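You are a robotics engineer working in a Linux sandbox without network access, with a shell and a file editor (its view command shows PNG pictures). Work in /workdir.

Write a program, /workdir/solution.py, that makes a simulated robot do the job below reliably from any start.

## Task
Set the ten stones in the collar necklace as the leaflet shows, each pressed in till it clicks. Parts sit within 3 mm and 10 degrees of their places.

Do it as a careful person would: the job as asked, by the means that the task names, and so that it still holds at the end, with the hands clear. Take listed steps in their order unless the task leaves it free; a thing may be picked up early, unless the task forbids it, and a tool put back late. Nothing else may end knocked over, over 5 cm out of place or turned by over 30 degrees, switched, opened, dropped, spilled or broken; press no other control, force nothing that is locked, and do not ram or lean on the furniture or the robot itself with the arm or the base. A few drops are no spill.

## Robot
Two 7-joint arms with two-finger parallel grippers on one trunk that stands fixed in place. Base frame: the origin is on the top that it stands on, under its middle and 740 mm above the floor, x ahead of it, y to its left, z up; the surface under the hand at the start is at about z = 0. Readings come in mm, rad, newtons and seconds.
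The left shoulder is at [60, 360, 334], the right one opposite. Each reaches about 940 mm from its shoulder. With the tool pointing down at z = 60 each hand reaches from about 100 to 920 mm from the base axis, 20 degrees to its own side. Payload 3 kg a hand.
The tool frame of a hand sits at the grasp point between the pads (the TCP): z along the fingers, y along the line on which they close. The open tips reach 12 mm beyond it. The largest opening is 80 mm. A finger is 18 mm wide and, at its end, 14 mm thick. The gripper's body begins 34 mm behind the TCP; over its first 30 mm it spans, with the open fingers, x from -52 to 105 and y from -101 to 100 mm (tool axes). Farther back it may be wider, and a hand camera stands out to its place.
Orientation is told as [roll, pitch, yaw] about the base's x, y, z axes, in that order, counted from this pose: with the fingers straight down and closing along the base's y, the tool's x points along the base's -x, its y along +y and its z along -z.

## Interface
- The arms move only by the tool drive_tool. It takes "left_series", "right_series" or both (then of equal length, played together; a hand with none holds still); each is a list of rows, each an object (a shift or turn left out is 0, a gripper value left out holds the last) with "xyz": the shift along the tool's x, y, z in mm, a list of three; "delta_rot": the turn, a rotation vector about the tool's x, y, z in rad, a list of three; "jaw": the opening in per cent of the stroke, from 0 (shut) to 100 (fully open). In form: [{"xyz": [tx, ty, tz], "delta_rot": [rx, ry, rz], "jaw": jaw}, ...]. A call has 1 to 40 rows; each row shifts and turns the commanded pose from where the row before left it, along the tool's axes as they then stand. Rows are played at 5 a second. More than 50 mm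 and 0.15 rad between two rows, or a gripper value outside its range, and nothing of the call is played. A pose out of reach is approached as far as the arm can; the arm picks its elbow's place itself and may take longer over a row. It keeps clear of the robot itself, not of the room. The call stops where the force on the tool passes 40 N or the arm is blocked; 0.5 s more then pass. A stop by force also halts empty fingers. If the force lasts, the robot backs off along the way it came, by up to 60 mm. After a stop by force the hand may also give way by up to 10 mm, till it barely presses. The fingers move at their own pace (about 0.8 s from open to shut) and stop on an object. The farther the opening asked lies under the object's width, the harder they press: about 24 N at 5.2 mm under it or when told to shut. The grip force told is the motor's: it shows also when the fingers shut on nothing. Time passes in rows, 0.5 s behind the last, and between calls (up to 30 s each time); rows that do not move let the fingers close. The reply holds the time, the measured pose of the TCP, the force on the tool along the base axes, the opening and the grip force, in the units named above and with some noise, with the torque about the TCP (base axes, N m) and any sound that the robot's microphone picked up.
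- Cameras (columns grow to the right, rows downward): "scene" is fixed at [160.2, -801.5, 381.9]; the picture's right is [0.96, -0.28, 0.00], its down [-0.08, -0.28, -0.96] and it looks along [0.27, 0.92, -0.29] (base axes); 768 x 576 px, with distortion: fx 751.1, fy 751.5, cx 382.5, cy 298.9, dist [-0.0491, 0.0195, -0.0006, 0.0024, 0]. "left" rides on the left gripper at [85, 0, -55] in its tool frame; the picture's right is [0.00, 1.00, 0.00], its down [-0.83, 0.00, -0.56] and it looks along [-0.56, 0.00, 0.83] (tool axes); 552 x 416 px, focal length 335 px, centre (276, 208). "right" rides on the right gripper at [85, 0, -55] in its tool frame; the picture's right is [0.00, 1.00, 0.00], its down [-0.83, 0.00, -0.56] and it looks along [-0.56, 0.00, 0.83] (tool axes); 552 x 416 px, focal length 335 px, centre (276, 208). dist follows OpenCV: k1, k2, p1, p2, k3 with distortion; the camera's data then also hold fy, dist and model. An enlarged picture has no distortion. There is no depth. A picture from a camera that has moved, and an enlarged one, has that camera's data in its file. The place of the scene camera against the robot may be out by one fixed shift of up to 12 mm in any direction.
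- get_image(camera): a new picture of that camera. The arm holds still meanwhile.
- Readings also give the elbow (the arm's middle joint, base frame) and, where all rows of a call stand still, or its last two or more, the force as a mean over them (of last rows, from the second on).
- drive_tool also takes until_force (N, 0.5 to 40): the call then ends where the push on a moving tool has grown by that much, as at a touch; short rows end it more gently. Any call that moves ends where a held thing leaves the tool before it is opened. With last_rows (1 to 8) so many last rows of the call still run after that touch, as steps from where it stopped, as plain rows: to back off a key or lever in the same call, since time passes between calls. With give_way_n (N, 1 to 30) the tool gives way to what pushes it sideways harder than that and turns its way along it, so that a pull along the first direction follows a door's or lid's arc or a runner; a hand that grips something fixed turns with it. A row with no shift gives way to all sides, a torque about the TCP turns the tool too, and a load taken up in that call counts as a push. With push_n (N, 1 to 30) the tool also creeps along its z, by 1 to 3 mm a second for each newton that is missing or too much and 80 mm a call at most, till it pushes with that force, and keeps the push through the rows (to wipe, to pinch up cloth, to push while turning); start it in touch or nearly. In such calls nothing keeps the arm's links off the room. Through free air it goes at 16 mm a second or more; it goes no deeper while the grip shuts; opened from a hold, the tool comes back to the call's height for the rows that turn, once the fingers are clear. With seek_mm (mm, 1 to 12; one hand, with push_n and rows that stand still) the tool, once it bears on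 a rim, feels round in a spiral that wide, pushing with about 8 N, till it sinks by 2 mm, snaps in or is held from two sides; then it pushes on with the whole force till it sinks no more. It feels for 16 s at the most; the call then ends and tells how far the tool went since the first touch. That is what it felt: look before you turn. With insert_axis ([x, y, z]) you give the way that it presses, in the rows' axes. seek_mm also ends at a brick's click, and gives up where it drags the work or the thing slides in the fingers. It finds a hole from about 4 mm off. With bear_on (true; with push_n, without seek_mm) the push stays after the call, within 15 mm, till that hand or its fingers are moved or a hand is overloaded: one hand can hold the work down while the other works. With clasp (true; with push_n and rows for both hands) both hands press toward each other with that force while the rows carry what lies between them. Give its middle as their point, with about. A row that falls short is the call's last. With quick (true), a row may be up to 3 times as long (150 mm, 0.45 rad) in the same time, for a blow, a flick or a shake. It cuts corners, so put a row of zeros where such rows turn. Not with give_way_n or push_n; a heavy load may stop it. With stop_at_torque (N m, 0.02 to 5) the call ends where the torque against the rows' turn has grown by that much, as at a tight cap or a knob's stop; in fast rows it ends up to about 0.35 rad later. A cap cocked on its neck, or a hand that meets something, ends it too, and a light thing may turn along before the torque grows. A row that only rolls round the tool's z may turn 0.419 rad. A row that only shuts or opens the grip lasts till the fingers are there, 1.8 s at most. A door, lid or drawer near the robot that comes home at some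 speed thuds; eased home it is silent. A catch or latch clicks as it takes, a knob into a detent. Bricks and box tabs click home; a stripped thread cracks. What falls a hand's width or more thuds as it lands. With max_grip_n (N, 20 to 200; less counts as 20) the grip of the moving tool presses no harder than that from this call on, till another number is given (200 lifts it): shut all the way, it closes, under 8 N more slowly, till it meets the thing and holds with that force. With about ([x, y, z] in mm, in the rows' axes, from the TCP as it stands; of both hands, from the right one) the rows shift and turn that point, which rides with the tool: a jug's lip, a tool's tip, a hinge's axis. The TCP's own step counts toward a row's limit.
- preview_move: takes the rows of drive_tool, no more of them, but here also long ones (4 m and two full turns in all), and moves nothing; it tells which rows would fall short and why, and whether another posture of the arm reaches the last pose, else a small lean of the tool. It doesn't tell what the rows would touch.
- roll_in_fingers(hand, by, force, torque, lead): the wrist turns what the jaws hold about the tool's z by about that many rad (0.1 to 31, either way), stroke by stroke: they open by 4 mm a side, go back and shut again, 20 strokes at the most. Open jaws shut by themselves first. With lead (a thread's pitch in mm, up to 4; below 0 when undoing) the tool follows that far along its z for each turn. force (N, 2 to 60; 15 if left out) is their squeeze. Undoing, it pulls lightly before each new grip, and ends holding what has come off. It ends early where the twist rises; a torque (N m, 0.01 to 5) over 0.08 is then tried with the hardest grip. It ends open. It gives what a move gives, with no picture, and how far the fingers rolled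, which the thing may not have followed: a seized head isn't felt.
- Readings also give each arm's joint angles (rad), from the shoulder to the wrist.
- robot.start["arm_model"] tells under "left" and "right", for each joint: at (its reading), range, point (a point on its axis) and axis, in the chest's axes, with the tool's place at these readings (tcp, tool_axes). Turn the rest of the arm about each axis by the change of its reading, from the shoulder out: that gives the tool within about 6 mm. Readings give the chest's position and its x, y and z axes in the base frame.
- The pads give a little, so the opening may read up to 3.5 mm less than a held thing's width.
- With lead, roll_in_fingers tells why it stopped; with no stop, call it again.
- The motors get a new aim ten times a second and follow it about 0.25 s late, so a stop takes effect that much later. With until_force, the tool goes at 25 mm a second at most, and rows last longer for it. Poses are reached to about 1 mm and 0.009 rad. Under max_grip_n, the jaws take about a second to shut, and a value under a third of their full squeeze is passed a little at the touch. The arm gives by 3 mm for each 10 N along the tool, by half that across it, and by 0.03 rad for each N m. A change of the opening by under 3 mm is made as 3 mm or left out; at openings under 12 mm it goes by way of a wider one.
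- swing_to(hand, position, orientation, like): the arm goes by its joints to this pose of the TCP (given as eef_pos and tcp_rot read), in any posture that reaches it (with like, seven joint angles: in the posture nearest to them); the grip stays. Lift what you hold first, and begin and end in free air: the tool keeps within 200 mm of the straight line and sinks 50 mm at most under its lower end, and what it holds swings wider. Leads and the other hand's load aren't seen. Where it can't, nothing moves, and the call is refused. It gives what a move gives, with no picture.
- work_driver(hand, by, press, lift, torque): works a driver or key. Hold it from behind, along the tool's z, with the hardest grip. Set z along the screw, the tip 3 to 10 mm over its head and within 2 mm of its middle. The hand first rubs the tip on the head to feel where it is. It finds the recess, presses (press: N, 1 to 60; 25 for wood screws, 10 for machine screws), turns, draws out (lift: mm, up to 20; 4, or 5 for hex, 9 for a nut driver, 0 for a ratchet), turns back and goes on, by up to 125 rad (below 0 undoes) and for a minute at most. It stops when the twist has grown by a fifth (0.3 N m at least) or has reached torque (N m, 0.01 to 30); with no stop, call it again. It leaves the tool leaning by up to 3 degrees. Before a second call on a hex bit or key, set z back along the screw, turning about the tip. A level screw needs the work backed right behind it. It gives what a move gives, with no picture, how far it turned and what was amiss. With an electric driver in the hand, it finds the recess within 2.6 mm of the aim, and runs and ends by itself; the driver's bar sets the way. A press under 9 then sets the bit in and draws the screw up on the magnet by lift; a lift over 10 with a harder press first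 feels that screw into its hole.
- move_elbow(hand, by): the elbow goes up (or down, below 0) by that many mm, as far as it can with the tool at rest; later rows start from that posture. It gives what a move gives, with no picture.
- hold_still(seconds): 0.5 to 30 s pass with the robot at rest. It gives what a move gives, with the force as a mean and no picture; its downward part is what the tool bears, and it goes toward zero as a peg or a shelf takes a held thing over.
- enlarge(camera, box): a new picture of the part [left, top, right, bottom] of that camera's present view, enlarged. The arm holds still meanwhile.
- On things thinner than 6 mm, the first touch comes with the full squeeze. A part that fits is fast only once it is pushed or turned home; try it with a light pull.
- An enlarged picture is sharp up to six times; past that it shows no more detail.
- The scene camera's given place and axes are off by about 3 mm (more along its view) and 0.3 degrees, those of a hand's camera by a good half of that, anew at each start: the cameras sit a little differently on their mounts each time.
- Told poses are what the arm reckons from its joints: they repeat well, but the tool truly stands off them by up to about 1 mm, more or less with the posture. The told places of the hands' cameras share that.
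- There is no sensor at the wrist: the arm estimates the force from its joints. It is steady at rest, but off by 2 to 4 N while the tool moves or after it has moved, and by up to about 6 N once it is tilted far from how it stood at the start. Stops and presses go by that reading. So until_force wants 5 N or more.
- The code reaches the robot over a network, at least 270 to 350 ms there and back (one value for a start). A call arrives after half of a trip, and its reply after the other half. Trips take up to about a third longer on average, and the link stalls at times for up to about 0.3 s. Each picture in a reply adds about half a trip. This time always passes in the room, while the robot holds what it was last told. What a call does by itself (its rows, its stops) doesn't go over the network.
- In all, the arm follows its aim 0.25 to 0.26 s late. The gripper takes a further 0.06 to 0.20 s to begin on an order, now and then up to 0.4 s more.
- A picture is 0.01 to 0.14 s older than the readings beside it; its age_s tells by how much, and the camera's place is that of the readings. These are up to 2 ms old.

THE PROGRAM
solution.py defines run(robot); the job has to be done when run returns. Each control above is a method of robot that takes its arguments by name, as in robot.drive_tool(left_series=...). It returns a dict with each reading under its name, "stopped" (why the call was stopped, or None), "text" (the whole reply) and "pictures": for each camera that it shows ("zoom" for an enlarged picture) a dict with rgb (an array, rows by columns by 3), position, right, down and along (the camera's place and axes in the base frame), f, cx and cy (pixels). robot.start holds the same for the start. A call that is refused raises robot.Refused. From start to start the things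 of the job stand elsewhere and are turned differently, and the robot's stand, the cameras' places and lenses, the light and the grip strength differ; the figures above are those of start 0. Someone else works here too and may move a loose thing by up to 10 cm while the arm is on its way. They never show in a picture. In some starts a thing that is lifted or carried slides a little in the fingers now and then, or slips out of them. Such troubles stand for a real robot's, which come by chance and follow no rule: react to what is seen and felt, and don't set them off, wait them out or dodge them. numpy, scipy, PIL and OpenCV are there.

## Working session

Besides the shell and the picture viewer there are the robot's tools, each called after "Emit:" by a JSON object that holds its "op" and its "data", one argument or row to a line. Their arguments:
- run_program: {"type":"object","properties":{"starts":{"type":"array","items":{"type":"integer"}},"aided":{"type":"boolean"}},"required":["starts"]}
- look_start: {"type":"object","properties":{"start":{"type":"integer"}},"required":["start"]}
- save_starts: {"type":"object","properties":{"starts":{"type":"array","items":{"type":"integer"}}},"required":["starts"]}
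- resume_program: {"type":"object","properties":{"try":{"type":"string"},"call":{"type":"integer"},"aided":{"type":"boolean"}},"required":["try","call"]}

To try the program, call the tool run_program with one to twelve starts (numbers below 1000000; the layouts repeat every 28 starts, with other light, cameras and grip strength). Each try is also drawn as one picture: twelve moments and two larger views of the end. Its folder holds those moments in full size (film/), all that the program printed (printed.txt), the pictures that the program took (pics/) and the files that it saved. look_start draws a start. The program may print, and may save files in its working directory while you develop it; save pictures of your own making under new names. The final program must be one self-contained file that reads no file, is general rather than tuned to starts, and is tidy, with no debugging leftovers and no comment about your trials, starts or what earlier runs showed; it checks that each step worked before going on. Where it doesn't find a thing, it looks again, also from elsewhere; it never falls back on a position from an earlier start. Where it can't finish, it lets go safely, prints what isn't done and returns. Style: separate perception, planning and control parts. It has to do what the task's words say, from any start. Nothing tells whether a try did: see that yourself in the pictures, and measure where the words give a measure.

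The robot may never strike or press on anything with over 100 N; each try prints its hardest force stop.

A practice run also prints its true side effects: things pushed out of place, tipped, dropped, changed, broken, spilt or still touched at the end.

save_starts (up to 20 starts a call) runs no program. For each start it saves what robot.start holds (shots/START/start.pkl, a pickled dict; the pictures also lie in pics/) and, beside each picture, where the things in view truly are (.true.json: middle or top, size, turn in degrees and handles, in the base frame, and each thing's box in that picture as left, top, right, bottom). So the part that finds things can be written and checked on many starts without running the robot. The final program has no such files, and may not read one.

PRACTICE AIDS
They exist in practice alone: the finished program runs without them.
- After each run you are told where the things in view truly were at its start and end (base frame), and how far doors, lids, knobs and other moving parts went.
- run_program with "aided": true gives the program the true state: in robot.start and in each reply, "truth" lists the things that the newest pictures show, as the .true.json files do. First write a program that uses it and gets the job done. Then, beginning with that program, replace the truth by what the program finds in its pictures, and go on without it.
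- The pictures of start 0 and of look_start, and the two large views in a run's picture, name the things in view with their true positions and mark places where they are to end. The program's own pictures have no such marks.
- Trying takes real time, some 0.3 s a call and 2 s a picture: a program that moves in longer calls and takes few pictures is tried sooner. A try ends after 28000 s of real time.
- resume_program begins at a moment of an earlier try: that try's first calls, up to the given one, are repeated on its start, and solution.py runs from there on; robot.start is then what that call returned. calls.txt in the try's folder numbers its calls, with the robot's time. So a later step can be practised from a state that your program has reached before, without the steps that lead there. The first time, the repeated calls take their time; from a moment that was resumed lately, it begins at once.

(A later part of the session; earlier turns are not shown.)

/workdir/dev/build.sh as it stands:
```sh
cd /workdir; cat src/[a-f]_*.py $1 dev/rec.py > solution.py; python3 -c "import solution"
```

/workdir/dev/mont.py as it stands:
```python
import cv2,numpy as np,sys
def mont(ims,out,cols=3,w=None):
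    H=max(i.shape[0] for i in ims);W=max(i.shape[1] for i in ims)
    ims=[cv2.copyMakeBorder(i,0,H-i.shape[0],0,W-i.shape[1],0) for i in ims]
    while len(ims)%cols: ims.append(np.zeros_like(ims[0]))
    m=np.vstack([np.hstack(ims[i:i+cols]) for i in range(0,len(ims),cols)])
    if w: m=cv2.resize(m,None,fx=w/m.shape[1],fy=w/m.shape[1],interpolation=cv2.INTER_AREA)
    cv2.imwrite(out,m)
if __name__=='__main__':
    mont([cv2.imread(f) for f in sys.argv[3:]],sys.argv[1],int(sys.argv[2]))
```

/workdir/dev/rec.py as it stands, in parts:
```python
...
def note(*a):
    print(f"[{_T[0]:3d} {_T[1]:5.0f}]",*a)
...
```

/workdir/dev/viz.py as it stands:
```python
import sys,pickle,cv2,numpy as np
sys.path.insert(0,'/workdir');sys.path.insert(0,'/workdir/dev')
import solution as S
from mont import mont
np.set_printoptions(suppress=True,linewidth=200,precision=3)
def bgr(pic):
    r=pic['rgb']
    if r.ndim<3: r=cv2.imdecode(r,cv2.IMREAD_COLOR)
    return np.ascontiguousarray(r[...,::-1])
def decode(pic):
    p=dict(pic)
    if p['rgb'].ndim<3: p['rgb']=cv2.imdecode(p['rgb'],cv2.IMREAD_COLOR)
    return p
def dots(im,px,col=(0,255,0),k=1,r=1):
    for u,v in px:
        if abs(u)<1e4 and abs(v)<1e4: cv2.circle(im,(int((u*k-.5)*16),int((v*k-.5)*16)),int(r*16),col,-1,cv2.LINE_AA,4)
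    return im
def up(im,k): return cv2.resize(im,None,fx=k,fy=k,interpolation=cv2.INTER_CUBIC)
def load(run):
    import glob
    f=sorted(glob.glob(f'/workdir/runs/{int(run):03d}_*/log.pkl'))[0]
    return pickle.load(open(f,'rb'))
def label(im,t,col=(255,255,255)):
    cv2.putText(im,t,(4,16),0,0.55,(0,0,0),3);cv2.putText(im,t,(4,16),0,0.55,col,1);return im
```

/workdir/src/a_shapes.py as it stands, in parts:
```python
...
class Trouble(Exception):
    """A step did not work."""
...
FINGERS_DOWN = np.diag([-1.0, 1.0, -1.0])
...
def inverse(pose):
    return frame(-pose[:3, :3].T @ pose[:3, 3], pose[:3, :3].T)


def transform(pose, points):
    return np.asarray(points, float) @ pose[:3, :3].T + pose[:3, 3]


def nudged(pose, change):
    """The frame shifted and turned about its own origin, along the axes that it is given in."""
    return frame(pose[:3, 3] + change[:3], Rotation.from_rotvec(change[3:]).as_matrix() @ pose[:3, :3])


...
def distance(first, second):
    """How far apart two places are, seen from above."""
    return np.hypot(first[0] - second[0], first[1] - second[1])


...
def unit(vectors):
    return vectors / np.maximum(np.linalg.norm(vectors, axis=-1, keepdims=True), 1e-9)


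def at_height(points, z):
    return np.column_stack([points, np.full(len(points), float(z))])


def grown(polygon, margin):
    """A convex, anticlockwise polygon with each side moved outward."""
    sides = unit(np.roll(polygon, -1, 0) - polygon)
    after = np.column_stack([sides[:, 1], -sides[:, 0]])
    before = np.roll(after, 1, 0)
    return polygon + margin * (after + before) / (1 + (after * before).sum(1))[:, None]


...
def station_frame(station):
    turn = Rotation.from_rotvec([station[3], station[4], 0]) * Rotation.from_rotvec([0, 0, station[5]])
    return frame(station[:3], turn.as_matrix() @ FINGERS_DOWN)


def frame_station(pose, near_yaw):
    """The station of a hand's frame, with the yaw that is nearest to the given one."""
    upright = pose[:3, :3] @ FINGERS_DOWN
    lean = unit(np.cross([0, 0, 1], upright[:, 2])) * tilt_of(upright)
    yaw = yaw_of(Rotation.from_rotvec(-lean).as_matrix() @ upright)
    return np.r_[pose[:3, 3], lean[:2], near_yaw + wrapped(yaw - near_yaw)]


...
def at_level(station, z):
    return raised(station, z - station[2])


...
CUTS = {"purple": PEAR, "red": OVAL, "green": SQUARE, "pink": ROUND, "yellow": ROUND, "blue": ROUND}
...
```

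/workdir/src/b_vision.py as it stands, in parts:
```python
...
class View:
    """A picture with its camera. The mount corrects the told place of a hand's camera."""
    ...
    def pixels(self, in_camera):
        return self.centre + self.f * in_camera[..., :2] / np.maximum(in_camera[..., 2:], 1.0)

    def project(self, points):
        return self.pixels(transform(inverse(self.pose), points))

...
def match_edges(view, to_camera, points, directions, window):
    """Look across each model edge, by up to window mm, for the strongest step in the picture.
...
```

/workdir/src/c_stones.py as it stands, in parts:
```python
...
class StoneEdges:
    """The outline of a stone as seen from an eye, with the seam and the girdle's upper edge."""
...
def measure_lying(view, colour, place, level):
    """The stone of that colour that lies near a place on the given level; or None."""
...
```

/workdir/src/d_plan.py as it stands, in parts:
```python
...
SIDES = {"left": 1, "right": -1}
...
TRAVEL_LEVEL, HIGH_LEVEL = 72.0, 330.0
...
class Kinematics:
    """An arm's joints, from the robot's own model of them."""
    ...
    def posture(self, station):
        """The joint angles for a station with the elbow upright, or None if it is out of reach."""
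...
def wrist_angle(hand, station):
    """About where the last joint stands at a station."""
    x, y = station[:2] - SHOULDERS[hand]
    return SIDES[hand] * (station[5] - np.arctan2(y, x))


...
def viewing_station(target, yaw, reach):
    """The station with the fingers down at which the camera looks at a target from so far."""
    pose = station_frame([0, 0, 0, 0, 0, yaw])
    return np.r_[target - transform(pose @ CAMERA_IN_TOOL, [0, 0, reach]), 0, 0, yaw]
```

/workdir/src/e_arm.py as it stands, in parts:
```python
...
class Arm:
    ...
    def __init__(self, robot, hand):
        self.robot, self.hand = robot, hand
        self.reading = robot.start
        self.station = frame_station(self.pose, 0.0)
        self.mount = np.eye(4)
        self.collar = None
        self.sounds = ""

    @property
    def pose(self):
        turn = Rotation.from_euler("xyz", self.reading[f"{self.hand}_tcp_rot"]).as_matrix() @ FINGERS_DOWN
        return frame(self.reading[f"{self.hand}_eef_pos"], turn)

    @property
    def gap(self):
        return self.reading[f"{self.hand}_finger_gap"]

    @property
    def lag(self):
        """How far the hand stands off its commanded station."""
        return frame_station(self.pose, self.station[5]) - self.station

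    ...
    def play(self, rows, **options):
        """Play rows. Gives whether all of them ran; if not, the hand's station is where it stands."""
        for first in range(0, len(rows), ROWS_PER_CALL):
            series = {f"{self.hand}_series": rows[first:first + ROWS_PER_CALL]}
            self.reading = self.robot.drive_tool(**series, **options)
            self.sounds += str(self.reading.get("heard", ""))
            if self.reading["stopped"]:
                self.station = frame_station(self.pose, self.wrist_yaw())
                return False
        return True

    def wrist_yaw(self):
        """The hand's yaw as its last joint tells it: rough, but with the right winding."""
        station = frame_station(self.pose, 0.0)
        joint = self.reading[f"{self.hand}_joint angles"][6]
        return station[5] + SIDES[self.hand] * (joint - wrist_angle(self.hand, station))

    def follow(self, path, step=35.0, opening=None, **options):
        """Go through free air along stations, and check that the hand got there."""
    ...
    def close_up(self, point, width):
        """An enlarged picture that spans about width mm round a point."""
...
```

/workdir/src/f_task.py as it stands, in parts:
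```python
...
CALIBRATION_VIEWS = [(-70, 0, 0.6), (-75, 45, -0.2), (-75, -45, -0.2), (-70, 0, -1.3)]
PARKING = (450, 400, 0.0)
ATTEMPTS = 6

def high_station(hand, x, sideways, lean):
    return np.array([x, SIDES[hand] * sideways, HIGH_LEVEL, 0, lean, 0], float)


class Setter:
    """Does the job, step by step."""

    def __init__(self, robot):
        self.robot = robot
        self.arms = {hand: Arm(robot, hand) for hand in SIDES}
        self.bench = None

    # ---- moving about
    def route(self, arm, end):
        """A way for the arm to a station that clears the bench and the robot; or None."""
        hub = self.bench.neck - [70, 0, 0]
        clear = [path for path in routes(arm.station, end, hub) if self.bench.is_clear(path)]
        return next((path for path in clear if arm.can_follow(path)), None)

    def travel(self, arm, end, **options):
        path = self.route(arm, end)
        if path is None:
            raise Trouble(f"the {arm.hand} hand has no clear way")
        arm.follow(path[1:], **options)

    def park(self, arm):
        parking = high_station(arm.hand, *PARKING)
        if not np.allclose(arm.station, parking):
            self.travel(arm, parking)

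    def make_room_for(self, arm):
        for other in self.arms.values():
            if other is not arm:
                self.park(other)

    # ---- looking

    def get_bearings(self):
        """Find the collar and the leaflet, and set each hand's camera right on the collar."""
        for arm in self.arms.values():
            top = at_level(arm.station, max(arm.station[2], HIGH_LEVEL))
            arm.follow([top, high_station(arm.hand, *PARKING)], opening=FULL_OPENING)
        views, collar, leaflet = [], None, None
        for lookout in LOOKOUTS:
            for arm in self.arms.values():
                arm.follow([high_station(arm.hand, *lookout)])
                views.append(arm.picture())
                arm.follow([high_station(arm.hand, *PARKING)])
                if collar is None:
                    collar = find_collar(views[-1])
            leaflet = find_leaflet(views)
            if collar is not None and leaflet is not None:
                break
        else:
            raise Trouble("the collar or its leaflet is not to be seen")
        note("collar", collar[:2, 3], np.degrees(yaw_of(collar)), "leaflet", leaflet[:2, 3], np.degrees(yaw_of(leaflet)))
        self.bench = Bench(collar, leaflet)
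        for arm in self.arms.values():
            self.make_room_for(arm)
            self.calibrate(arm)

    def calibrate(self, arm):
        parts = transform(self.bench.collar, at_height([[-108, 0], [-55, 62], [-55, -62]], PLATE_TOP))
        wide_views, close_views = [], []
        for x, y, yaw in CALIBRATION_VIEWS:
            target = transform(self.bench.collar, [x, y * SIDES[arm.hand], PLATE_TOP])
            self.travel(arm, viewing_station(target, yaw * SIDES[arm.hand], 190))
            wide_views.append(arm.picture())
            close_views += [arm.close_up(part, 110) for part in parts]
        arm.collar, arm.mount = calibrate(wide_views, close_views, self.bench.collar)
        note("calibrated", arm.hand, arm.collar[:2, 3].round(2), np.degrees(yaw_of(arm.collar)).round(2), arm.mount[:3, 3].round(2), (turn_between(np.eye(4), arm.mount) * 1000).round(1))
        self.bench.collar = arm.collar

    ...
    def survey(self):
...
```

```bash
cd /workdir && cat >> dev/viz.py <<'EOF'
def view_of(D,c):
    v=S.View(decode(D['log'][c['pic']]['pic']),gap=c['gap']);v.pose=c['pose'];return v
def overlay(v,pic,cut,pose,k=2,win=.3):
    im=up(bgr(pic),k);T=S.inverse(v.pose)@pose
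    pts,d=S.StoneEdges(cut)(S.inverse(T)[:3,3],win)
    dots(im,v.pixels(S.transform(T,pts)),k=k,r=1.5);m=S.match_edges(v,T,pts,d,win);dots(im,m[1],(0,0,255),k=k,r=1.5);return im
EOF
cat > dev/t4.py <<'EOF'
from viz import *
D=load(9);ims=[]
for c in D['calls']:
    if c['fn']=='fit_stone_edges':
        v=view_of(D,c);ims.append(overlay(v,D['log'][c['pic']]['pic'],S.PEAR,c['out'][0]))
mont(ims,'dev/a.png',2,2000)
EOF
python3 dev/t4.py; cat shots/9/*scene*.true.json | head -30; ls shots/9 shots/9/pics 2>/dev/null
```

```text
shots/9:
pics
start.pkl

shots/9/pics:
000_left.json
000_left.png
000_left.true.json
000_right.json
000_right.png
000_right.true.json
000_scene.json
000_scene.png
000_scene.true.jsoncat: 'shots/9/*scene*.true.json': No such file or directory
```

View /workdir/dev/a.png

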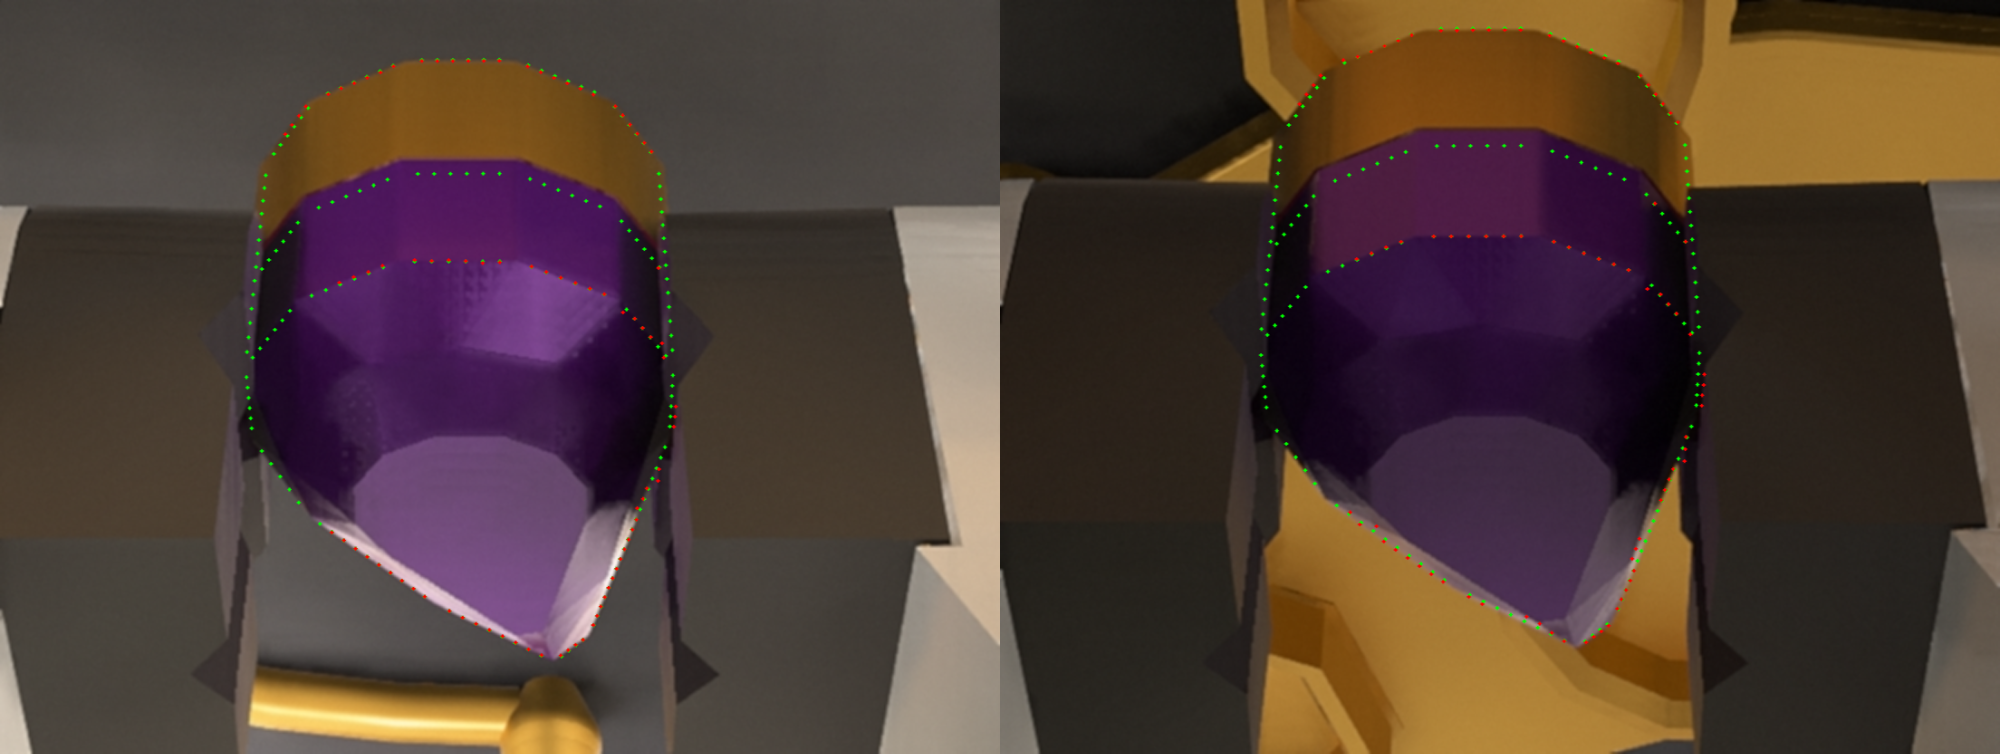

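```bash
cd /workdir && python3 - <<'EOF'
p='src/e_arm.py';s=open(p).read()
s=s.replace('''        self.mount = np.eye(4)
''','''        self.kinematics = Kinematics(robot.start, hand)
        self.mount = np.eye(4)
''')
s=s.replace('''    @property
    def lag(self):''','''    @property
    def joints(self):
        return np.array(self.reading[f"{self.hand}_joint angles"])

    @property
    def lag(self):''')
s=s.replace('''        joint = self.reading[f"{self.hand}_joint angles"][6]
        return station[5] + SIDES[self.hand] * (joint - wrist_angle(self.hand, station))
''','''        return station[5] + SIDES[self.hand] * (self.joints[6] - wrist_angle(self.hand, station))

    def take_posture(self, joints):
        """Keep the hand at its station and bring the joints near these angles, if the arm can."""
        turn = Rotation.from_matrix(station_frame(self.station)[:3, :3] @ FINGERS_DOWN)
        try:
            self.reading = self.robot.swing_to(hand=self.hand, position=self.station[:3].tolist(),
                                               orientation=turn.as_euler("xyz").tolist(), like=joints.tolist())
        except self.robot.Refused:
            note("swing refused")

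    def straighten(self):
        """Bring the elbow upright again; left to itself it wanders out to the side."""
        upright = self.kinematics.posture(self.station) if abs(self.joints[2]) > 0.2 else None
        if upright is not None:
            self.take_posture(upright)
''')
s=s.replace('''            self.station = frame_station(self.pose, self.wrist_yaw())
            raise Trouble(f"the {self.hand} hand did not''','''            self.station = frame_station(self.pose, self.wrist_yaw())
            self.take_posture(self.joints)
            raise Trouble(f"the {self.hand} hand did not''')
open(p,'w').write(s)
p='src/f_task.py';s=open(p).read()
s=s.replace('''        hub = self.bench.neck - [70, 0, 0]
''','''        if arm.kinematics.posture(end) is None:
            return None
        hub = self.bench.neck - [70, 0, 0]
''')
s=s.replace('''    def travel(self, arm, end, **options):
''','''    def rise(self, arm):
        """Lift the empty hand to where it can travel."""
        if arm.station[2] < TRAVEL_LEVEL:
            arm.follow([at_level(arm.station, TRAVEL_LEVEL)])
        arm.straighten()

    def travel(self, arm, end, **options):
''')
s=s.replace('''        parking = high_station(arm.hand, *PARKING)
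        if not np.allclose(arm.station, parking):
            self.travel(arm, parking)
''','''        if not np.allclose(arm.station, parking(arm.hand)):
            self.rise(arm)
            self.travel(arm, parking(arm.hand))
''')
s=s.replace('''                self.park(other)
''','''                self.park(other)
        self.rise(arm)
''')
s=s.replace('''PARKING = (450, 400, 0.0)
''','')
s=s.replace('''class Setter:''','''def parking(hand):
    return np.array([500, SIDES[hand] * 360, 420, 0, 0, 0], float)


class Setter:''')
s=s.replace('''high_station(arm.hand, *PARKING)''','parking(arm.hand)')
s=s.replace('''        for x, y, yaw in CALIBRATION_VIEWS:
''','''        for x, y, yaw in CALIBRATION_VIEWS:
            self.make_room_for(arm)
''').replace('''            self.make_room_for(arm)
            self.calibrate(arm)''','''            self.calibrate(arm)''')
open(p,'w').write(s)
EOF
cat > dev/x2.py <<'EOF'


def run(robot):
    S=Setter(robot);S.get_bearings();S.survey()
    arm=S.arms['left'];S.make_room_for(arm);done=set()
    for st in sorted(S.bench.loose,key=lambda s:distance(s.middle,(380,60))):
        if st.colour in done: continue
        done.add(st.colour)
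        for yaw,reach in [(y,r) for y,r in zip((-2.8,-2.1,-1.4,-.7,0,.7,1.3),(125,150,125,150,125,150,125))]:
            end=viewing_station(st.middle,yaw,reach);end[2]=max(end[2],50)
            S.rise(arm);path=S.route(arm,end)
            if path is None: continue
            arm.follow(path[1:]);arm.reading=robot.hold_still(seconds=.5)
            v=arm.close_up(st.middle,44);s=measure_lying(v,st.colour,st.middle,0.)
EOF
sh dev/build.sh dev/x2.py; python3 - <<'EOF'
import json,glob
for i in range(28):
    d={}
    for f in glob.glob(f'/workdir/shots/{i}/pics/*.true.json'):
        j=json.load(open(f))
        for k,e in enumerate(j if isinstance(j,list) else j['things']):
            if 'stone' in e['name']: d[tuple(e['middle'][:2])]=e['name'][:2]
    print(i,' '.join(f'{n}({x:.0f},{y:.0f})' for (x,y),n in d.items()))
EOF
```

```text
Traceback (most recent call last):
  File "<stdin>", line 7, in <module>
KeyError: 'middle'
```

```bash
cd /workdir && head -c 700 shots/3/pics/000_scene.true.json
```

```text
{"time_s": 0.0, "things": [{"name": "oval stone", "centre": [426.0, -214.0, 8.0], "size": [21.0, 28.0, 16.0], "yaw": 134.0, "tilt": 0, "foot_top_z": [0.0, 16.0], "box": [547, 290, 563, 310]}, {"name": "pear stone", "centre": [331.0, 162.0, 8.0], "size": [19.0, 28.0, 16.0], "yaw": 147.0, "tilt": 0, "foot_top_z": [0.0, 16.0], "box": [293, 205, 307, 225]}, {"name": "square stone", "centre": [238.0, 114.0, 8.0], "size": [18.0, 18.0, 16.0], "yaw": -35.0, "tilt": 0, "foot_top_z": [0.0, 16.0], "box": [284, 276, 299, 292]}, {"name": "round stone", "centre": [355.0, -376.0, 8.0], "size": [17.0, 17.0, 16.0], "yaw": 121.0, "tilt": 0, "foot_top_z": [0.0, 16.0], "box": [623, 397, 638, 410]}, {"name": "ro
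```

```bash
cd /workdir && python3 - <<'EOF'
import json,glob
for i in range(28):
    d={};lf=None
    for f in glob.glob(f'/workdir/shots/{i}/pics/*.true.json'):
        for e in json.load(open(f))['things']:
            if 'stone' in e['name']: d[tuple(e['centre'][:2])]=e['name'][:2]
            if e['name']=='leaflet': lf=(e['centre'][:2],e['yaw'])
    print(i,' '.join(f'{n}({x:.0f},{y:.0f})' for (x,y),n in d.items()),lf)
EOF
```

```text
0 ov(232,-175) pe(327,254) sq(197,40) ro(503,161) ro(466,245) ro(245,-216) sq(166,107) ro(496,307) ro(365,-145) ro(397,269) ([645.0, 24.0], -85.0)
1 ov(357,-139) pe(367,230) sq(160,37) ro(322,-208) ro(424,237) ro(202,2) sq(267,-352) ro(164,267) ro(256,-151) ro(390,142) ([611.0, 10.0], -90.0)
2 pe(337,258) sq(267,144) ro(447,-328) ro(324,110) ro(437,-235) sq(399,-308) ro(396,244) ro(296,-192) ([633.0, -127.0], -92.0)
3 ov(426,-214) pe(331,162) sq(238,114) ro(355,-376) ro(401,147) ro(476,-238) sq(333,-200) ro(292,285) ro(95,-132) ro(402,95) ([636.0, 5.0], -93.0)
4 ov(95,-45) pe(398,287) sq(68,184) ro(157,-144) ro(473,74) ro(418,-223) sq(378,-178) ro(452,232) ro(296,-145) ro(328,203) ([605.0, 54.0], -89.0)
5 ov(374,-157) pe(464,-38) sq(353,173) ro(127,-232) ro(374,224) ro(234,-151) sq(129,-44) ro(237,291) ro(285,-178) ro(336,307) ([604.0, -8.0], -89.0)
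6 ov(509,-198) pe(202,-99) sq(199,-29) ro(127,-197) ro(224,156) ro(312,-190) sq(328,-323) ro(370,320) ro(168,19) ro(125,141) ([648.0, -25.0], -92.0)
7 ov(245,-182) pe(449,274) sq(158,131) ro(322,-141) ro(356,227) ro(234,-139) sq(380,-99) ro(520,108) ro(497,-65) ([661.0, 74.0], -90.0)
8 ov(150,-186) pe(164,142) sq(386,285) ro(405,-164) ro(341,225) ro(206,-71) sq(337,-317) ro(193,187) ro(115,-19) ro(495,229) ([646.0, 51.0], -89.0)
9 ov(100,-197) pe(332,132) sq(412,294) ro(371,-244) ro(516,220) ro(184,-173) sq(305,-227) ro(312,173) ro(377,-291) ro(455,209) ([636.0, -82.0], -95.0)
10 ov(340,-219) pe(317,128) sq(395,249) ro(485,-221) ro(221,119) ro(199,-257) sq(523,-25) ro(321,172) ro(176,-75) ro(143,194) ([657.0, -15.0], -87.0)
11 ov(308,-279) pe(337,124) sq(523,99) ro(402,-229) ro(152,178) ro(328,-181) sq(499,-200) ro(463,146) ro(271,126) ro(217,76) ([650.0, -77.0], -91.0)
12 ov(401,-233) pe(199,70) sq(337,250) ro(333,-203) ro(282,200) ro(196,-46) sq(499,-77) ro(226,236) ro(445,-209) ro(456,169) ([646.0, -28.0], -94.0)
13 ov(173,-61) pe(142,56) sq(228,116) ro(377,-338) ro(400,284) ro(350,-271) sq(540,-320) ro(410,134) ro(203,-238) ro(517,66) ([667.0, 39.0], -90.0)
14 ov(291,-114) pe(120,44) sq(358,378) ro(264,-171) ro(330,231) ro(301,-224) sq(204,-118) ro(179,297) ro(368,-190) ro(221,230) ([589.0, 6.0], -95.0)
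15 ov(109,35) pe(254,266) sq(289,218) ro(310,-80) ro(131,-44) ro(289,-169) sq(335,-193) ro(189,299) ro(143,-159) ro(107,80) ([606.0, -18.0], -90.0)
16 ov(409,-249) pe(514,68) sq(169,88) ro(394,-146) ro(225,236) ro(515,-177) sq(195,-60) ro(237,338) ro(342,-134) ro(198,173) ([651.0, 136.0], -88.0)
17 ov(430,-341) sq(275,128) ro(447,-251) ro(182,32) ro(493,-210) sq(356,-273) ro(503,62) ro(505,8) ro(500,125) ([646.0, -108.0], -91.0)
18 ov(202,-275) pe(353,269) sq(178,205) ro(281,-111) ro(322,331) ro(67,-53) sq(414,-123) ro(181,342) ro(458,-70) ro(292,254) ([610.0, 31.0], -88.0)
19 ov(215,-164) pe(392,208) sq(315,319) ro(309,-149) ro(332,176) ro(209,-224) sq(441,-258) ro(201,128) ro(489,-275) ro(518,77) ([658.0, 21.0], -92.0)
20 ov(319,-182) pe(396,158) sq(272,191) ro(301,302) ro(517,-105) sq(408,-334) ro(278,136) ro(304,-302) ro(519,125) ([659.0, -96.0], -92.0)
21 ov(428,-192) pe(154,249) sq(362,214) ro(327,-123) ro(424,237) ro(253,-131) sq(323,-177) ro(243,218) ro(203,-215) ro(363,273) ([652.0, -16.0], -86.0)
22 ov(336,-229) pe(384,223) sq(180,37) ro(161,-194) ro(527,202) ro(522,-27) sq(157,-42) ro(116,208) ro(367,-95) ro(455,213) ([652.0, -6.0], -90.0)
23 ov(274,-210) pe(446,147) sq(402,138) ro(202,-278) ro(243,317) ro(289,-282) sq(369,-272) ro(493,284) ro(468,-275) ro(353,203) ([622.0, 31.0], -97.0)
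24 ov(304,-204) pe(113,202) sq(142,78) ro(332,-144) ro(435,270) ro(96,67) sq(445,101) ro(124,155) ro(227,-130) ro(262,286) ([587.0, 23.0], -85.0)
25 ov(491,-53) pe(532,118) sq(348,379) ro(369,-126) ro(523,291) ro(449,-255) sq(158,48) ro(348,297) ro(406,-76) ro(226,256) ([663.0, 114.0], -90.0)
26 ov(287,-220) pe(158,97) sq(324,-106) ro(380,-123) ro(305,245) ro(300,-175) sq(353,-229) ro(181,147) ro(172,53) ro(379,225) ([623.0, -9.0], -96.0)
27 ov(297,-245) pe(257,281) sq(209,141) ro(206,-247) ro(322,259) ro(518,-173) sq(366,-238) ro(400,111) ro(374,-313) ro(358,179) ([652.0, -24.0], -87.0)
```

Emit:
{"op": "run_program", "data": {
  "starts": [3,9]
}}

```text
start 3: the program ran to its end; ended at 294 s after 243 calls; force stops 0; side effects: none; picture: runs/011_start3/film.png
truly, at the start (base frame, mm): oval stone middle [426.0, -214.0, 8.0], turned 134.0 degrees; pear stone middle [331.0, 162.0, 8.0], turned 147.0 degrees; square stone middle [238.0, 114.0, 8.0], turned -35.0 degrees; round stone middle [355.0, -376.0, 8.0], turned 121.0 degrees; round stone middle [401.0, 147.0, 8.0], turned 105.0 degrees; round stone middle [476.0, -238.0, 8.0], turned -171.0 degrees; square stone middle [333.0, -200.0, 8.0], turned -30.0 degrees; round stone middle [292.0, 285.0, 8.0], turned -133.0 degrees; round stone middle [95.0, -132.0, 8.0], turned -47.0 degrees; round stone middle [402.0, 95.0, 8.0], turned -15.0 degrees; leaflet middle [636.0, 5.0, 133.0], turned -93.0 degrees; sealed paste carton middle [690.0, 360.0, 45.0], turned -86.0 degrees
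truly, at the end (base frame, mm): oval stone middle [426.0, -214.0, 8.0], turned 134.0 degrees; pear stone middle [331.0, 162.0, 8.0], turned 147.0 degrees; square stone middle [238.0, 114.0, 8.0], turned -35.0 degrees; round stone middle [355.0, -376.0, 8.0], turned 121.0 degrees; round stone middle [335.0, 128.0, 8.0], turned 106.0 degrees; round stone middle [292.0, 285.0, 8.0], turned -133.0 degrees; round stone middle [95.0, -132.0, 8.0], turned -47.0 degrees; round stone middle [402.0, 95.0, 8.0], turned -15.0 degrees; leaflet middle [636.0, 5.0, 133.0], turned -93.0 degrees; flat bead middle [300.0, -620.0, 5.0], turned 90.0 degrees
[  8    17] collar [392. -38.] 0.0 leaflet [542.  14.] -2.0
[ 29    38] calibration share 0.79
[ 29    38] calibrated left [396.04 -38.91] 0.07 [-0.98  2.33  1.81] [-2.9 -0.2  0.6]
[ 53    67] calibration share 0.56
[ 53    67] calibrated right [396.6  -39.27] -0.01 [-1.76  0.63  3.28] [ 1.7 -1.9  0.2]
[ 56    72] lying red [ 428.2 -214.1   -0.4] 43.6 0.14
[ 57    72] lying green [ 334.6 -200.4   -0.5] -30.6 0.26
[ 58    72] lying green [239.3 112.6  -0.8] 60.6 2.87
[ 59    72] lying pink [403.   94.4  -0.5] 14.2 0.31
[ 60    72] lying pink [ 477.6 -238.8   -0.3] 9.5 0.17
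[ 61    72] lying yellow [401.3 146.2  -0.2] 18.9 0.4
[ 62    72] lying blue [ 357.3 -377.6   -0.5] -0.4 0.26
[ 67    84] lying purple [334.5 166.6  -0.5] -122.5 0.2
[ 68    84] lying green [238.8 115.2  -0.7] 54.2 0.36
[ 69    84] lying blue [292.8 285.9  -0.5] 14.8 0.33
[ 75    96] lying yellow [  97.2 -132.7    0. ] 7.1 0.34
[ 81   110] lying pink [402.5  95.6  -0.3] 15.4 0.07
[ 85   115] lying pink [403.   95.5   0. ] 16.0 0.14
[ 88   120] lying pink [403.   95.4  -0.2] 15.3 0.07
[ 92   125] lying pink [403.1  95.4  -0.3] -14.7 0.07
[ 96   131] lying pink [403.2  95.7  -0.5] 15.4 0.06
[100   136] lying pink [403.1  96.   -0.6] 15.5 0.08
[104   142] lying pink [403.2  96.1  -0.6] -15.1 0.07
[137   198] lying purple [333.6 166.1  -0.4] -123.7 0.07
[142   206] lying purple [333.6 166.1  -0.4] -123.1 0.08
[145   210] lying purple [333.9 166.   -0.3] -122.6 0.07
[149   216] lying purple [334.  166.1  -0.3] -122.5 0.05
[152   220] lying purple [334.3 166.5  -0.4] -123.2 0.05
[157   227] lying purple [334.2 166.7  -0.4] -123.5 0.06
[160   231] lying purple [334.  167.   -0.5] -122.8 0.06
[164   242] lying green [238.  115.3  -0.8] -35.1 0.13
[168   248] lying green [238.5 114.9  -0.6] 55.5 0.12
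[173   256] lying green [239.  115.2  -0.7] -34.9 0.13
[177   265] lying red [ 426.8 -212.7   -0.4] 42.8 0.08
[182   271] lying red [ 427.2 -212.8   -0.2] 44.2 0.1
[185   276] lying red [ 427.5 -213.    -0.4] 44.5 0.07
[190   282] lying red [ 427.7 -212.7   -0.6] 43.5 0.09
[193   287] lying red [ 427.7 -212.4   -0.5] 42.6 0.07
[198   294] lying red [ 427.6 -212.3   -0.5] 43.6 0.07
### real 156 cpu 10

start 9: the program ran to its end; ended at 333 s after 302 calls; force stops 0; side effects: none; picture: runs/011_start9/film.png
truly, at the start (base frame, mm): oval stone middle [100.0, -197.0, 8.0], turned 122.0 degrees; pear stone middle [332.0, 132.0, 8.0], turned -14.0 degrees; square stone middle [412.0, 294.0, 8.0], turned -162.0 degrees; round stone middle [371.0, -244.0, 8.0], turned 179.0 degrees; round stone middle [516.0, 220.0, 8.0], turned -73.0 degrees; round stone middle [184.0, -173.0, 8.0], turned -124.0 degrees; square stone middle [305.0, -227.0, 8.0], turned -113.0 degrees; round stone middle [312.0, 173.0, 8.0], turned -96.0 degrees; round stone middle [377.0, -291.0, 8.0], turned 126.0 degrees; round stone middle [455.0, 209.0, 8.0], turned -25.0 degrees; sealed paste carton middle [690.0, 360.0, 45.0], turned -86.0 degrees; leaflet middle [636.0, -82.0, 133.0], turned -95.0 degrees; end loop middle [425.0, -656.0, 16.0], turned -90.0 degrees
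truly, at the end (base frame, mm): oval stone middle [100.0, -197.0, 8.0], turned 122.0 degrees; pear stone middle [332.0, 132.0, 8.0], turned -14.0 degrees; square stone middle [349.0, 277.0, 8.0], turned -128.0 degrees; round stone middle [371.0, -244.0, 8.0], turned 179.0 degrees; round stone middle [516.0, 220.0, 8.0], turned -73.0 degrees; round stone middle [184.0, -173.0, 8.0], turned -124.0 degrees; square stone middle [305.0, -227.0, 8.0], turned -113.0 degrees; round stone middle [312.0, 173.0, 8.0], turned -96.0 degrees; round stone middle [377.0, -291.0, 8.0], turned 126.0 degrees; round stone middle [455.0, 209.0, 8.0], turned -25.0 degrees; sealed paste carton middle [690.0, 360.0, 45.0], turned -86.0 degrees; leaflet middle [636.0, -82.0, 133.0], turned -95.0 degrees
 from here; it does wi
[228   326]    pv left hand would fall short: row 12, 13 (row 12: the arm would meet the other arm; short by 13.0 mm and 0.0 rad; no clear posture reaches the last pose from here; it does 
[228   326]    pv left hand would fall short: row 5, 6 (row 5: the arm would meet the other arm; short by 14.0 mm and 0.07 rad; no clear posture reaches the last pose from here; it does wi
[228   326]    pv left hand would fall short: row 10, 11 (row 10: the arm would meet the other arm; short by 13.0 mm and 0.0 rad; no clear posture reaches the last pose from here; it does 
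[228   326]    pv left hand would fall short: row 6, 7 (row 6: the arm would meet the other arm; short by 22.0 mm and 0.087 rad; no clear posture reaches the last pose from here; it does w
[228   326]    pv left hand would fall short: row 11, 12 (row 11: the arm would meet the other arm; short by 21.0 mm and 0.0 rad; no clear posture reaches the last pose from here; it does 
[228   326]    pv left hand would fall short: row 4 (row 4: the arm would meet the robot's body; short by 39.0 mm and 0.122 rad; no clear posture reaches the last pose from here; it does w
[228   326]    pv left hand would fall short: row 9 (row 9: the arm would meet the robot's body; short by 44.0 mm and 0.0 rad; no clear posture reaches the last pose from here; it does wit
[228   326]    pv left hand would fall short: row 5, 6 (row 5: the arm would meet the other arm; short by 28.0 mm and 0.087 rad; no clear posture reaches the last pose from here; it does w
[228   326]    pv left hand would fall short: row 10, 11 (row 10: the arm would meet the other arm; short by 30.0 mm and 0.0 rad; no clear posture reaches the last pose from here; it does 
[228   326]    pv left hand would fall short: row 4, 5 (row 4: the arm would meet the robot's body; short by 29.0 mm and 0.07 rad; no clear posture reaches the last pose from here; it does
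[228   326]    pv left hand would fall short: row 8, 9 (row 8: the arm would meet the robot's body; short by 34.0 mm and 0.0 rad; no clear posture reaches the last pose from here; it does 
[228   326]    pv left hand would fall short: row 6 (row 6: the arm would meet the other arm; short by 85.0 mm and 0.0 rad; no clear posture reaches the last pose from here; it does with t
[228   326]    pv left hand would fall short: row 10 (row 10: the arm would meet the other arm; short by 92.0 mm and 0.0 rad; no clear posture reaches the last pose from here; it does with
### real 184 cpu 13
```

```bash
cd /workdir && sed -i 's|def load(run):|def load(run,start="*"):|; s|{int(run):03d}_\*/log|{int(run):03d}_start{start}/log|' dev/viz.py && cat > dev/t4.py <<'EOF'
from viz import *
D=load(11,3);ims=[];seen={}
for c in D['calls']:
    if c['fn']=='measure_lying' and c['out'] is not None and 'run' in D['log'][c['pic']]['who'][-2:][0]+D['log'][c['pic']]['who'][-1] and D['log'][c['pic']]['n']>78:
        col=c['args'][0];seen[col]=seen.get(col,0)+1
        if seen[col]<=3:
            im=bgr(D['log'][c['pic']]['pic']);ims.append(np.clip((im/255.)**.7*255,0,255).astype(np.uint8))
print(len(ims))
mont(ims,'dev/a.png',3,1656)
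EOF
python3 dev/t4.py
```

```text
12
```

View /workdir/dev/a.png

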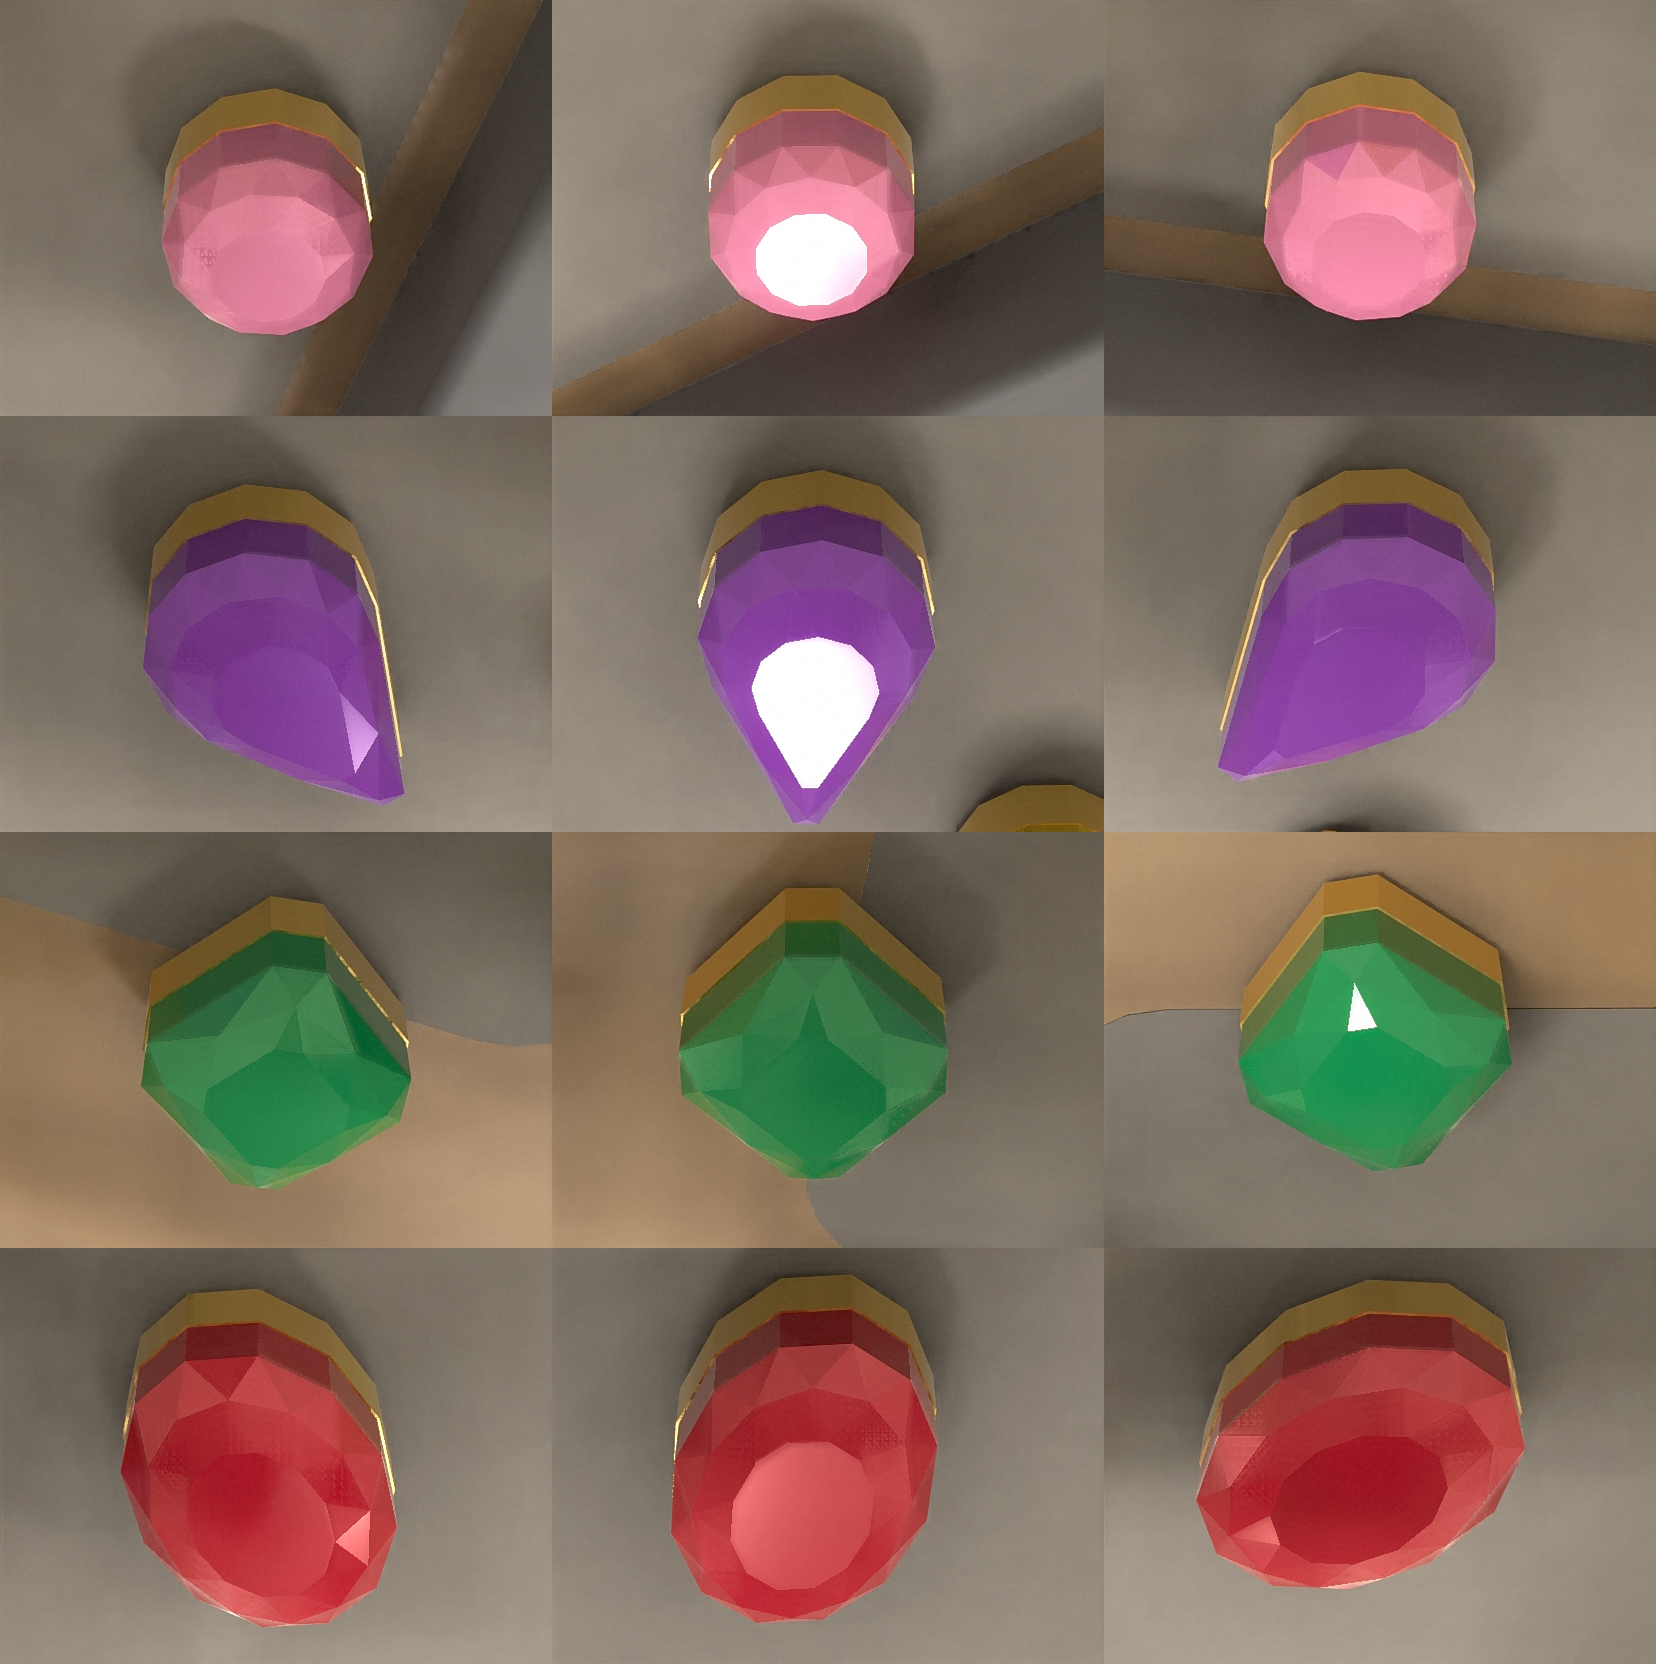

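```bash
cd /workdir && cat > dev/cal_stone.py <<'EOF'
from viz import *
from scipy.optimize import least_squares
from scipy.spatial import ConvexHull
names=['foot0','seam','inset','girdle','ins2','sh_z','sh_s','tab_s','cx','top']
P0=np.array([0.0,6.3,0.2,11.4,0.2,14,.85,.52,0,16.])
def edges(cut,P,eye):
    f0,seam,ins,gz,ins2,shz,shs,tabs,cx,top=P
    o=cut.outline;c=np.array([cx,0]);g=S.grown(o,-ins);g2=S.grown(o,-ins2);b=S.grown(o,-f0)
    bet=(g2+np.roll(g2,1,0))/2
    V=np.vstack([S.at_height(b,0),S.at_height(o,seam),S.at_height(g,seam),S.at_height(g2,gz),S.at_height(c+(bet-c)*shs,shz),S.at_height(c+(g2-c)*tabs,top)])
    if eye is None: return V
    n=len(o);E=[]
    fo=np.roll(o,-1,0);sd=S.unit(fo-o);te=S.unit(eye[:2]-o);fr=te[:,0]*sd[:,1]-te[:,1]*sd[:,0]>.25
    for i in range(n):
        j=(i+1)%n
        if fr[i]: E+=[(i,j,0),(2*n+i,2*n+j,1),(3*n+i,3*n+j,2)]
        E+=[(5*n+i,5*n+j,3)]
    idx=np.r_[2*n:6*n];h=ConvexHull(V[idx]);fa=h.equations@np.r_[eye,1]>0
    for f in np.nonzero(fa)[0]:
        for k in range(3):
            if not fa[h.neighbors[f,k]]:
                a,b_=idx[np.delete(h.simplices[f],k)]
                if max(a,b_)>=3*n and min(a,b_)>=3*n: E.append((a,b_,4))
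    return V,np.array(E)
data={}
for run,st in((11,3),(11,9)):
    D=load(run,st)
    for c in D['calls']:
        if c['fn']=='measure_lying' and c['out'] is not None and c['pose'][2,3]<150:
            cut=S.CUTS[c['args'][0]];data.setdefault(id(cut),(cut,[]))[1].append((view_of(D,c),c['out'].copy(),0,D['log'][c['pic']]['pic'],c['args'][0]))
D=load(9)
for c in D['calls']:
    if c['fn']=='fit_stone_edges': data[id(S.PEAR)][1].append((view_of(D,c),c['args'][1].copy(),1,D['log'][c['pic']]['pic'],'purple'))
ims=[]
for cut,L in data.values():
    P=P0.copy();poses=[l[1] for l in L]
    for win in(.7,.5,.3,.2,.15,.12):
        M=[]
        for (v,_,held,_,_),pose in zip(L,poses):
            T=S.inverse(v.pose)@pose;V,E=edges(cut,P,S.inverse(T)[:3,3]);m=[]
            for a,b,kind in E:
                if win>.4 and kind in(2,3): continue
                n=max(int(np.linalg.norm(V[a]-V[b])/.7),1);t=(np.arange(n)+1)/(n+1)
                pts=V[a]+t[:,None]*(V[b]-V[a]);d=np.tile(S.unit(V[b]-V[a]),(n,1))
                p,px,nr,_=S.match_edges(v,T,pts,d,win)
                for q,u,w in zip(p,px,nr): m.append([a,b,np.linalg.norm(q-V[a])/np.linalg.norm(V[b]-V[a]),*u,*w,kind])
            M.append(np.array(m))
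        def res(x,raw=False):
            Pp=P+x[:10];V=edges(cut,Pp,None);out=[];pri=[(Pp-P0)/[1,2,1,2,1,2,.2,.2,5,.02]]
            for k,((v,p0,held,_,_),pose,m) in enumerate(zip(L,poses,M)):
                ps=S.nudged(pose,x[10+6*k:16+6*k]);a,b=m[:,0].astype(int),m[:,1].astype(int)
                pts=V[a]+m[:,2:3]*(V[b]-V[a]);r=((v.project(S.transform(ps,pts))-m[:,3:5])*m[:,5:7]).sum(1)
                out.append(r)
                if not held: pri.append([ps[2,3]/1.,ps[0,2]/.003,ps[1,2]/.003])
            if raw: return out
            r=np.concatenate(out)/max(win/4,.04);return np.r_[.5*r/(1+r*r)**.25,np.concatenate(pri)]
        x=least_squares(res,np.zeros(10+6*len(L)),x_scale=np.r_[np.ones(10),np.tile([1,1,1,.05,.05,.05],len(L))],max_nfev=8).x
        R=res(x,True);P=P+x[:10];poses=[S.nudged(p,x[10+6*k:16+6*k]) for k,p in enumerate(poses)]
    r=np.concatenate(R);kind=np.concatenate([m[:,7] for m in M])
    print(L[0][4],len(L),dict(zip(names,P.round(3).tolist())),[(int((kind==k).sum()),round(float(np.median(abs(r[kind==k]))),3)) for k in range(5)])
    print('   z',np.round([p[2,3] for p in poses],2))
    for k in(0,-1):
        v=L[k][0];T=S.inverse(v.pose)@poses[k];V,E=edges(cut,P,S.inverse(T)[:3,3]);im=up(bgr(L[k][3]),2);px=v.project(S.transform(poses[k],V))
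        for a,b,kd in E: dots(im,px[a]+np.linspace(0,1,6)[:,None]*(px[b]-px[a]),k=2,r=1.3)
        ims.append(im[:,150:-150])
mont(ims,'dev/a.png',4,2400)
EOF
time python3 dev/cal_stone.py
```

```text
pink 28 {'foot0': -0.117, 'seam': 5.402, 'inset': 0.11, 'girdle': 10.744, 'ins2': 0.081, 'sh_z': 13.109, 'sh_s': 0.848, 'tab_s': 0.533, 'cx': -0.019, 'top': 15.996} [(744, 0.006), (563, 0.012), (730, 0.012), (173, 0.078), (1261, 0.011)]
   z [ 0.11 -0.13  0.22  0.19  0.08 -0.14  0.07  0.14 -0.43 -0.31 -0.5  -0.16 -0.48  0.05  0.27  0.05  0.55  0.11  0.2   0.13  0.33 -0.96 -0.48  0.3  -0.3   0.05 -0.13  0.25]
purple 16 {'foot0': -0.075, 'seam': 5.422, 'inset': 0.128, 'girdle': 10.758, 'ins2': 0.105, 'sh_z': 13.481, 'sh_s': 0.827, 'tab_s': 0.424, 'cx': 3.424, 'top': 15.989} [(533, 0.008), (463, 0.02), (475, 0.013), (133, 0.047), (808, 0.021)]
   z [ 0.13  0.26  0.26  0.16  0.33  0.21  0.4  -0.23  0.45  0.74  0.43  0.01  0.11  0.5  44.1  37.09]
green 3 {'foot0': -0.038, 'seam': 5.527, 'inset': 0.128, 'girdle': 10.934, 'ins2': 0.105, 'sh_z': 13.572, 'sh_s': 0.825, 'tab_s': 0.53, 'cx': -0.186, 'top': 15.997} [(120, 0.005), (90, 0.007), (107, 0.012), (30, 0.04), (142, 0.018)]
   z [-0.39 -0.23 -0.18]
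red 6 {'foot0': -0.091, 'seam': 5.4, 'inset': 0.118, 'girdle': 10.674, 'ins2': 0.121, 'sh_z': 14.044, 'sh_s': 0.831, 'tab_s': 0.519, 'cx': -1.152, 'top': 15.998} [(232, 0.004), (159, 0.005), (218, 0.008), (54, 0.032), (245, 0.015)]
   z [0.45 0.42 0.5  0.42 0.39 0.21]
real	0m28.353s
user	0m44.475s
sys	0m0.272s
```

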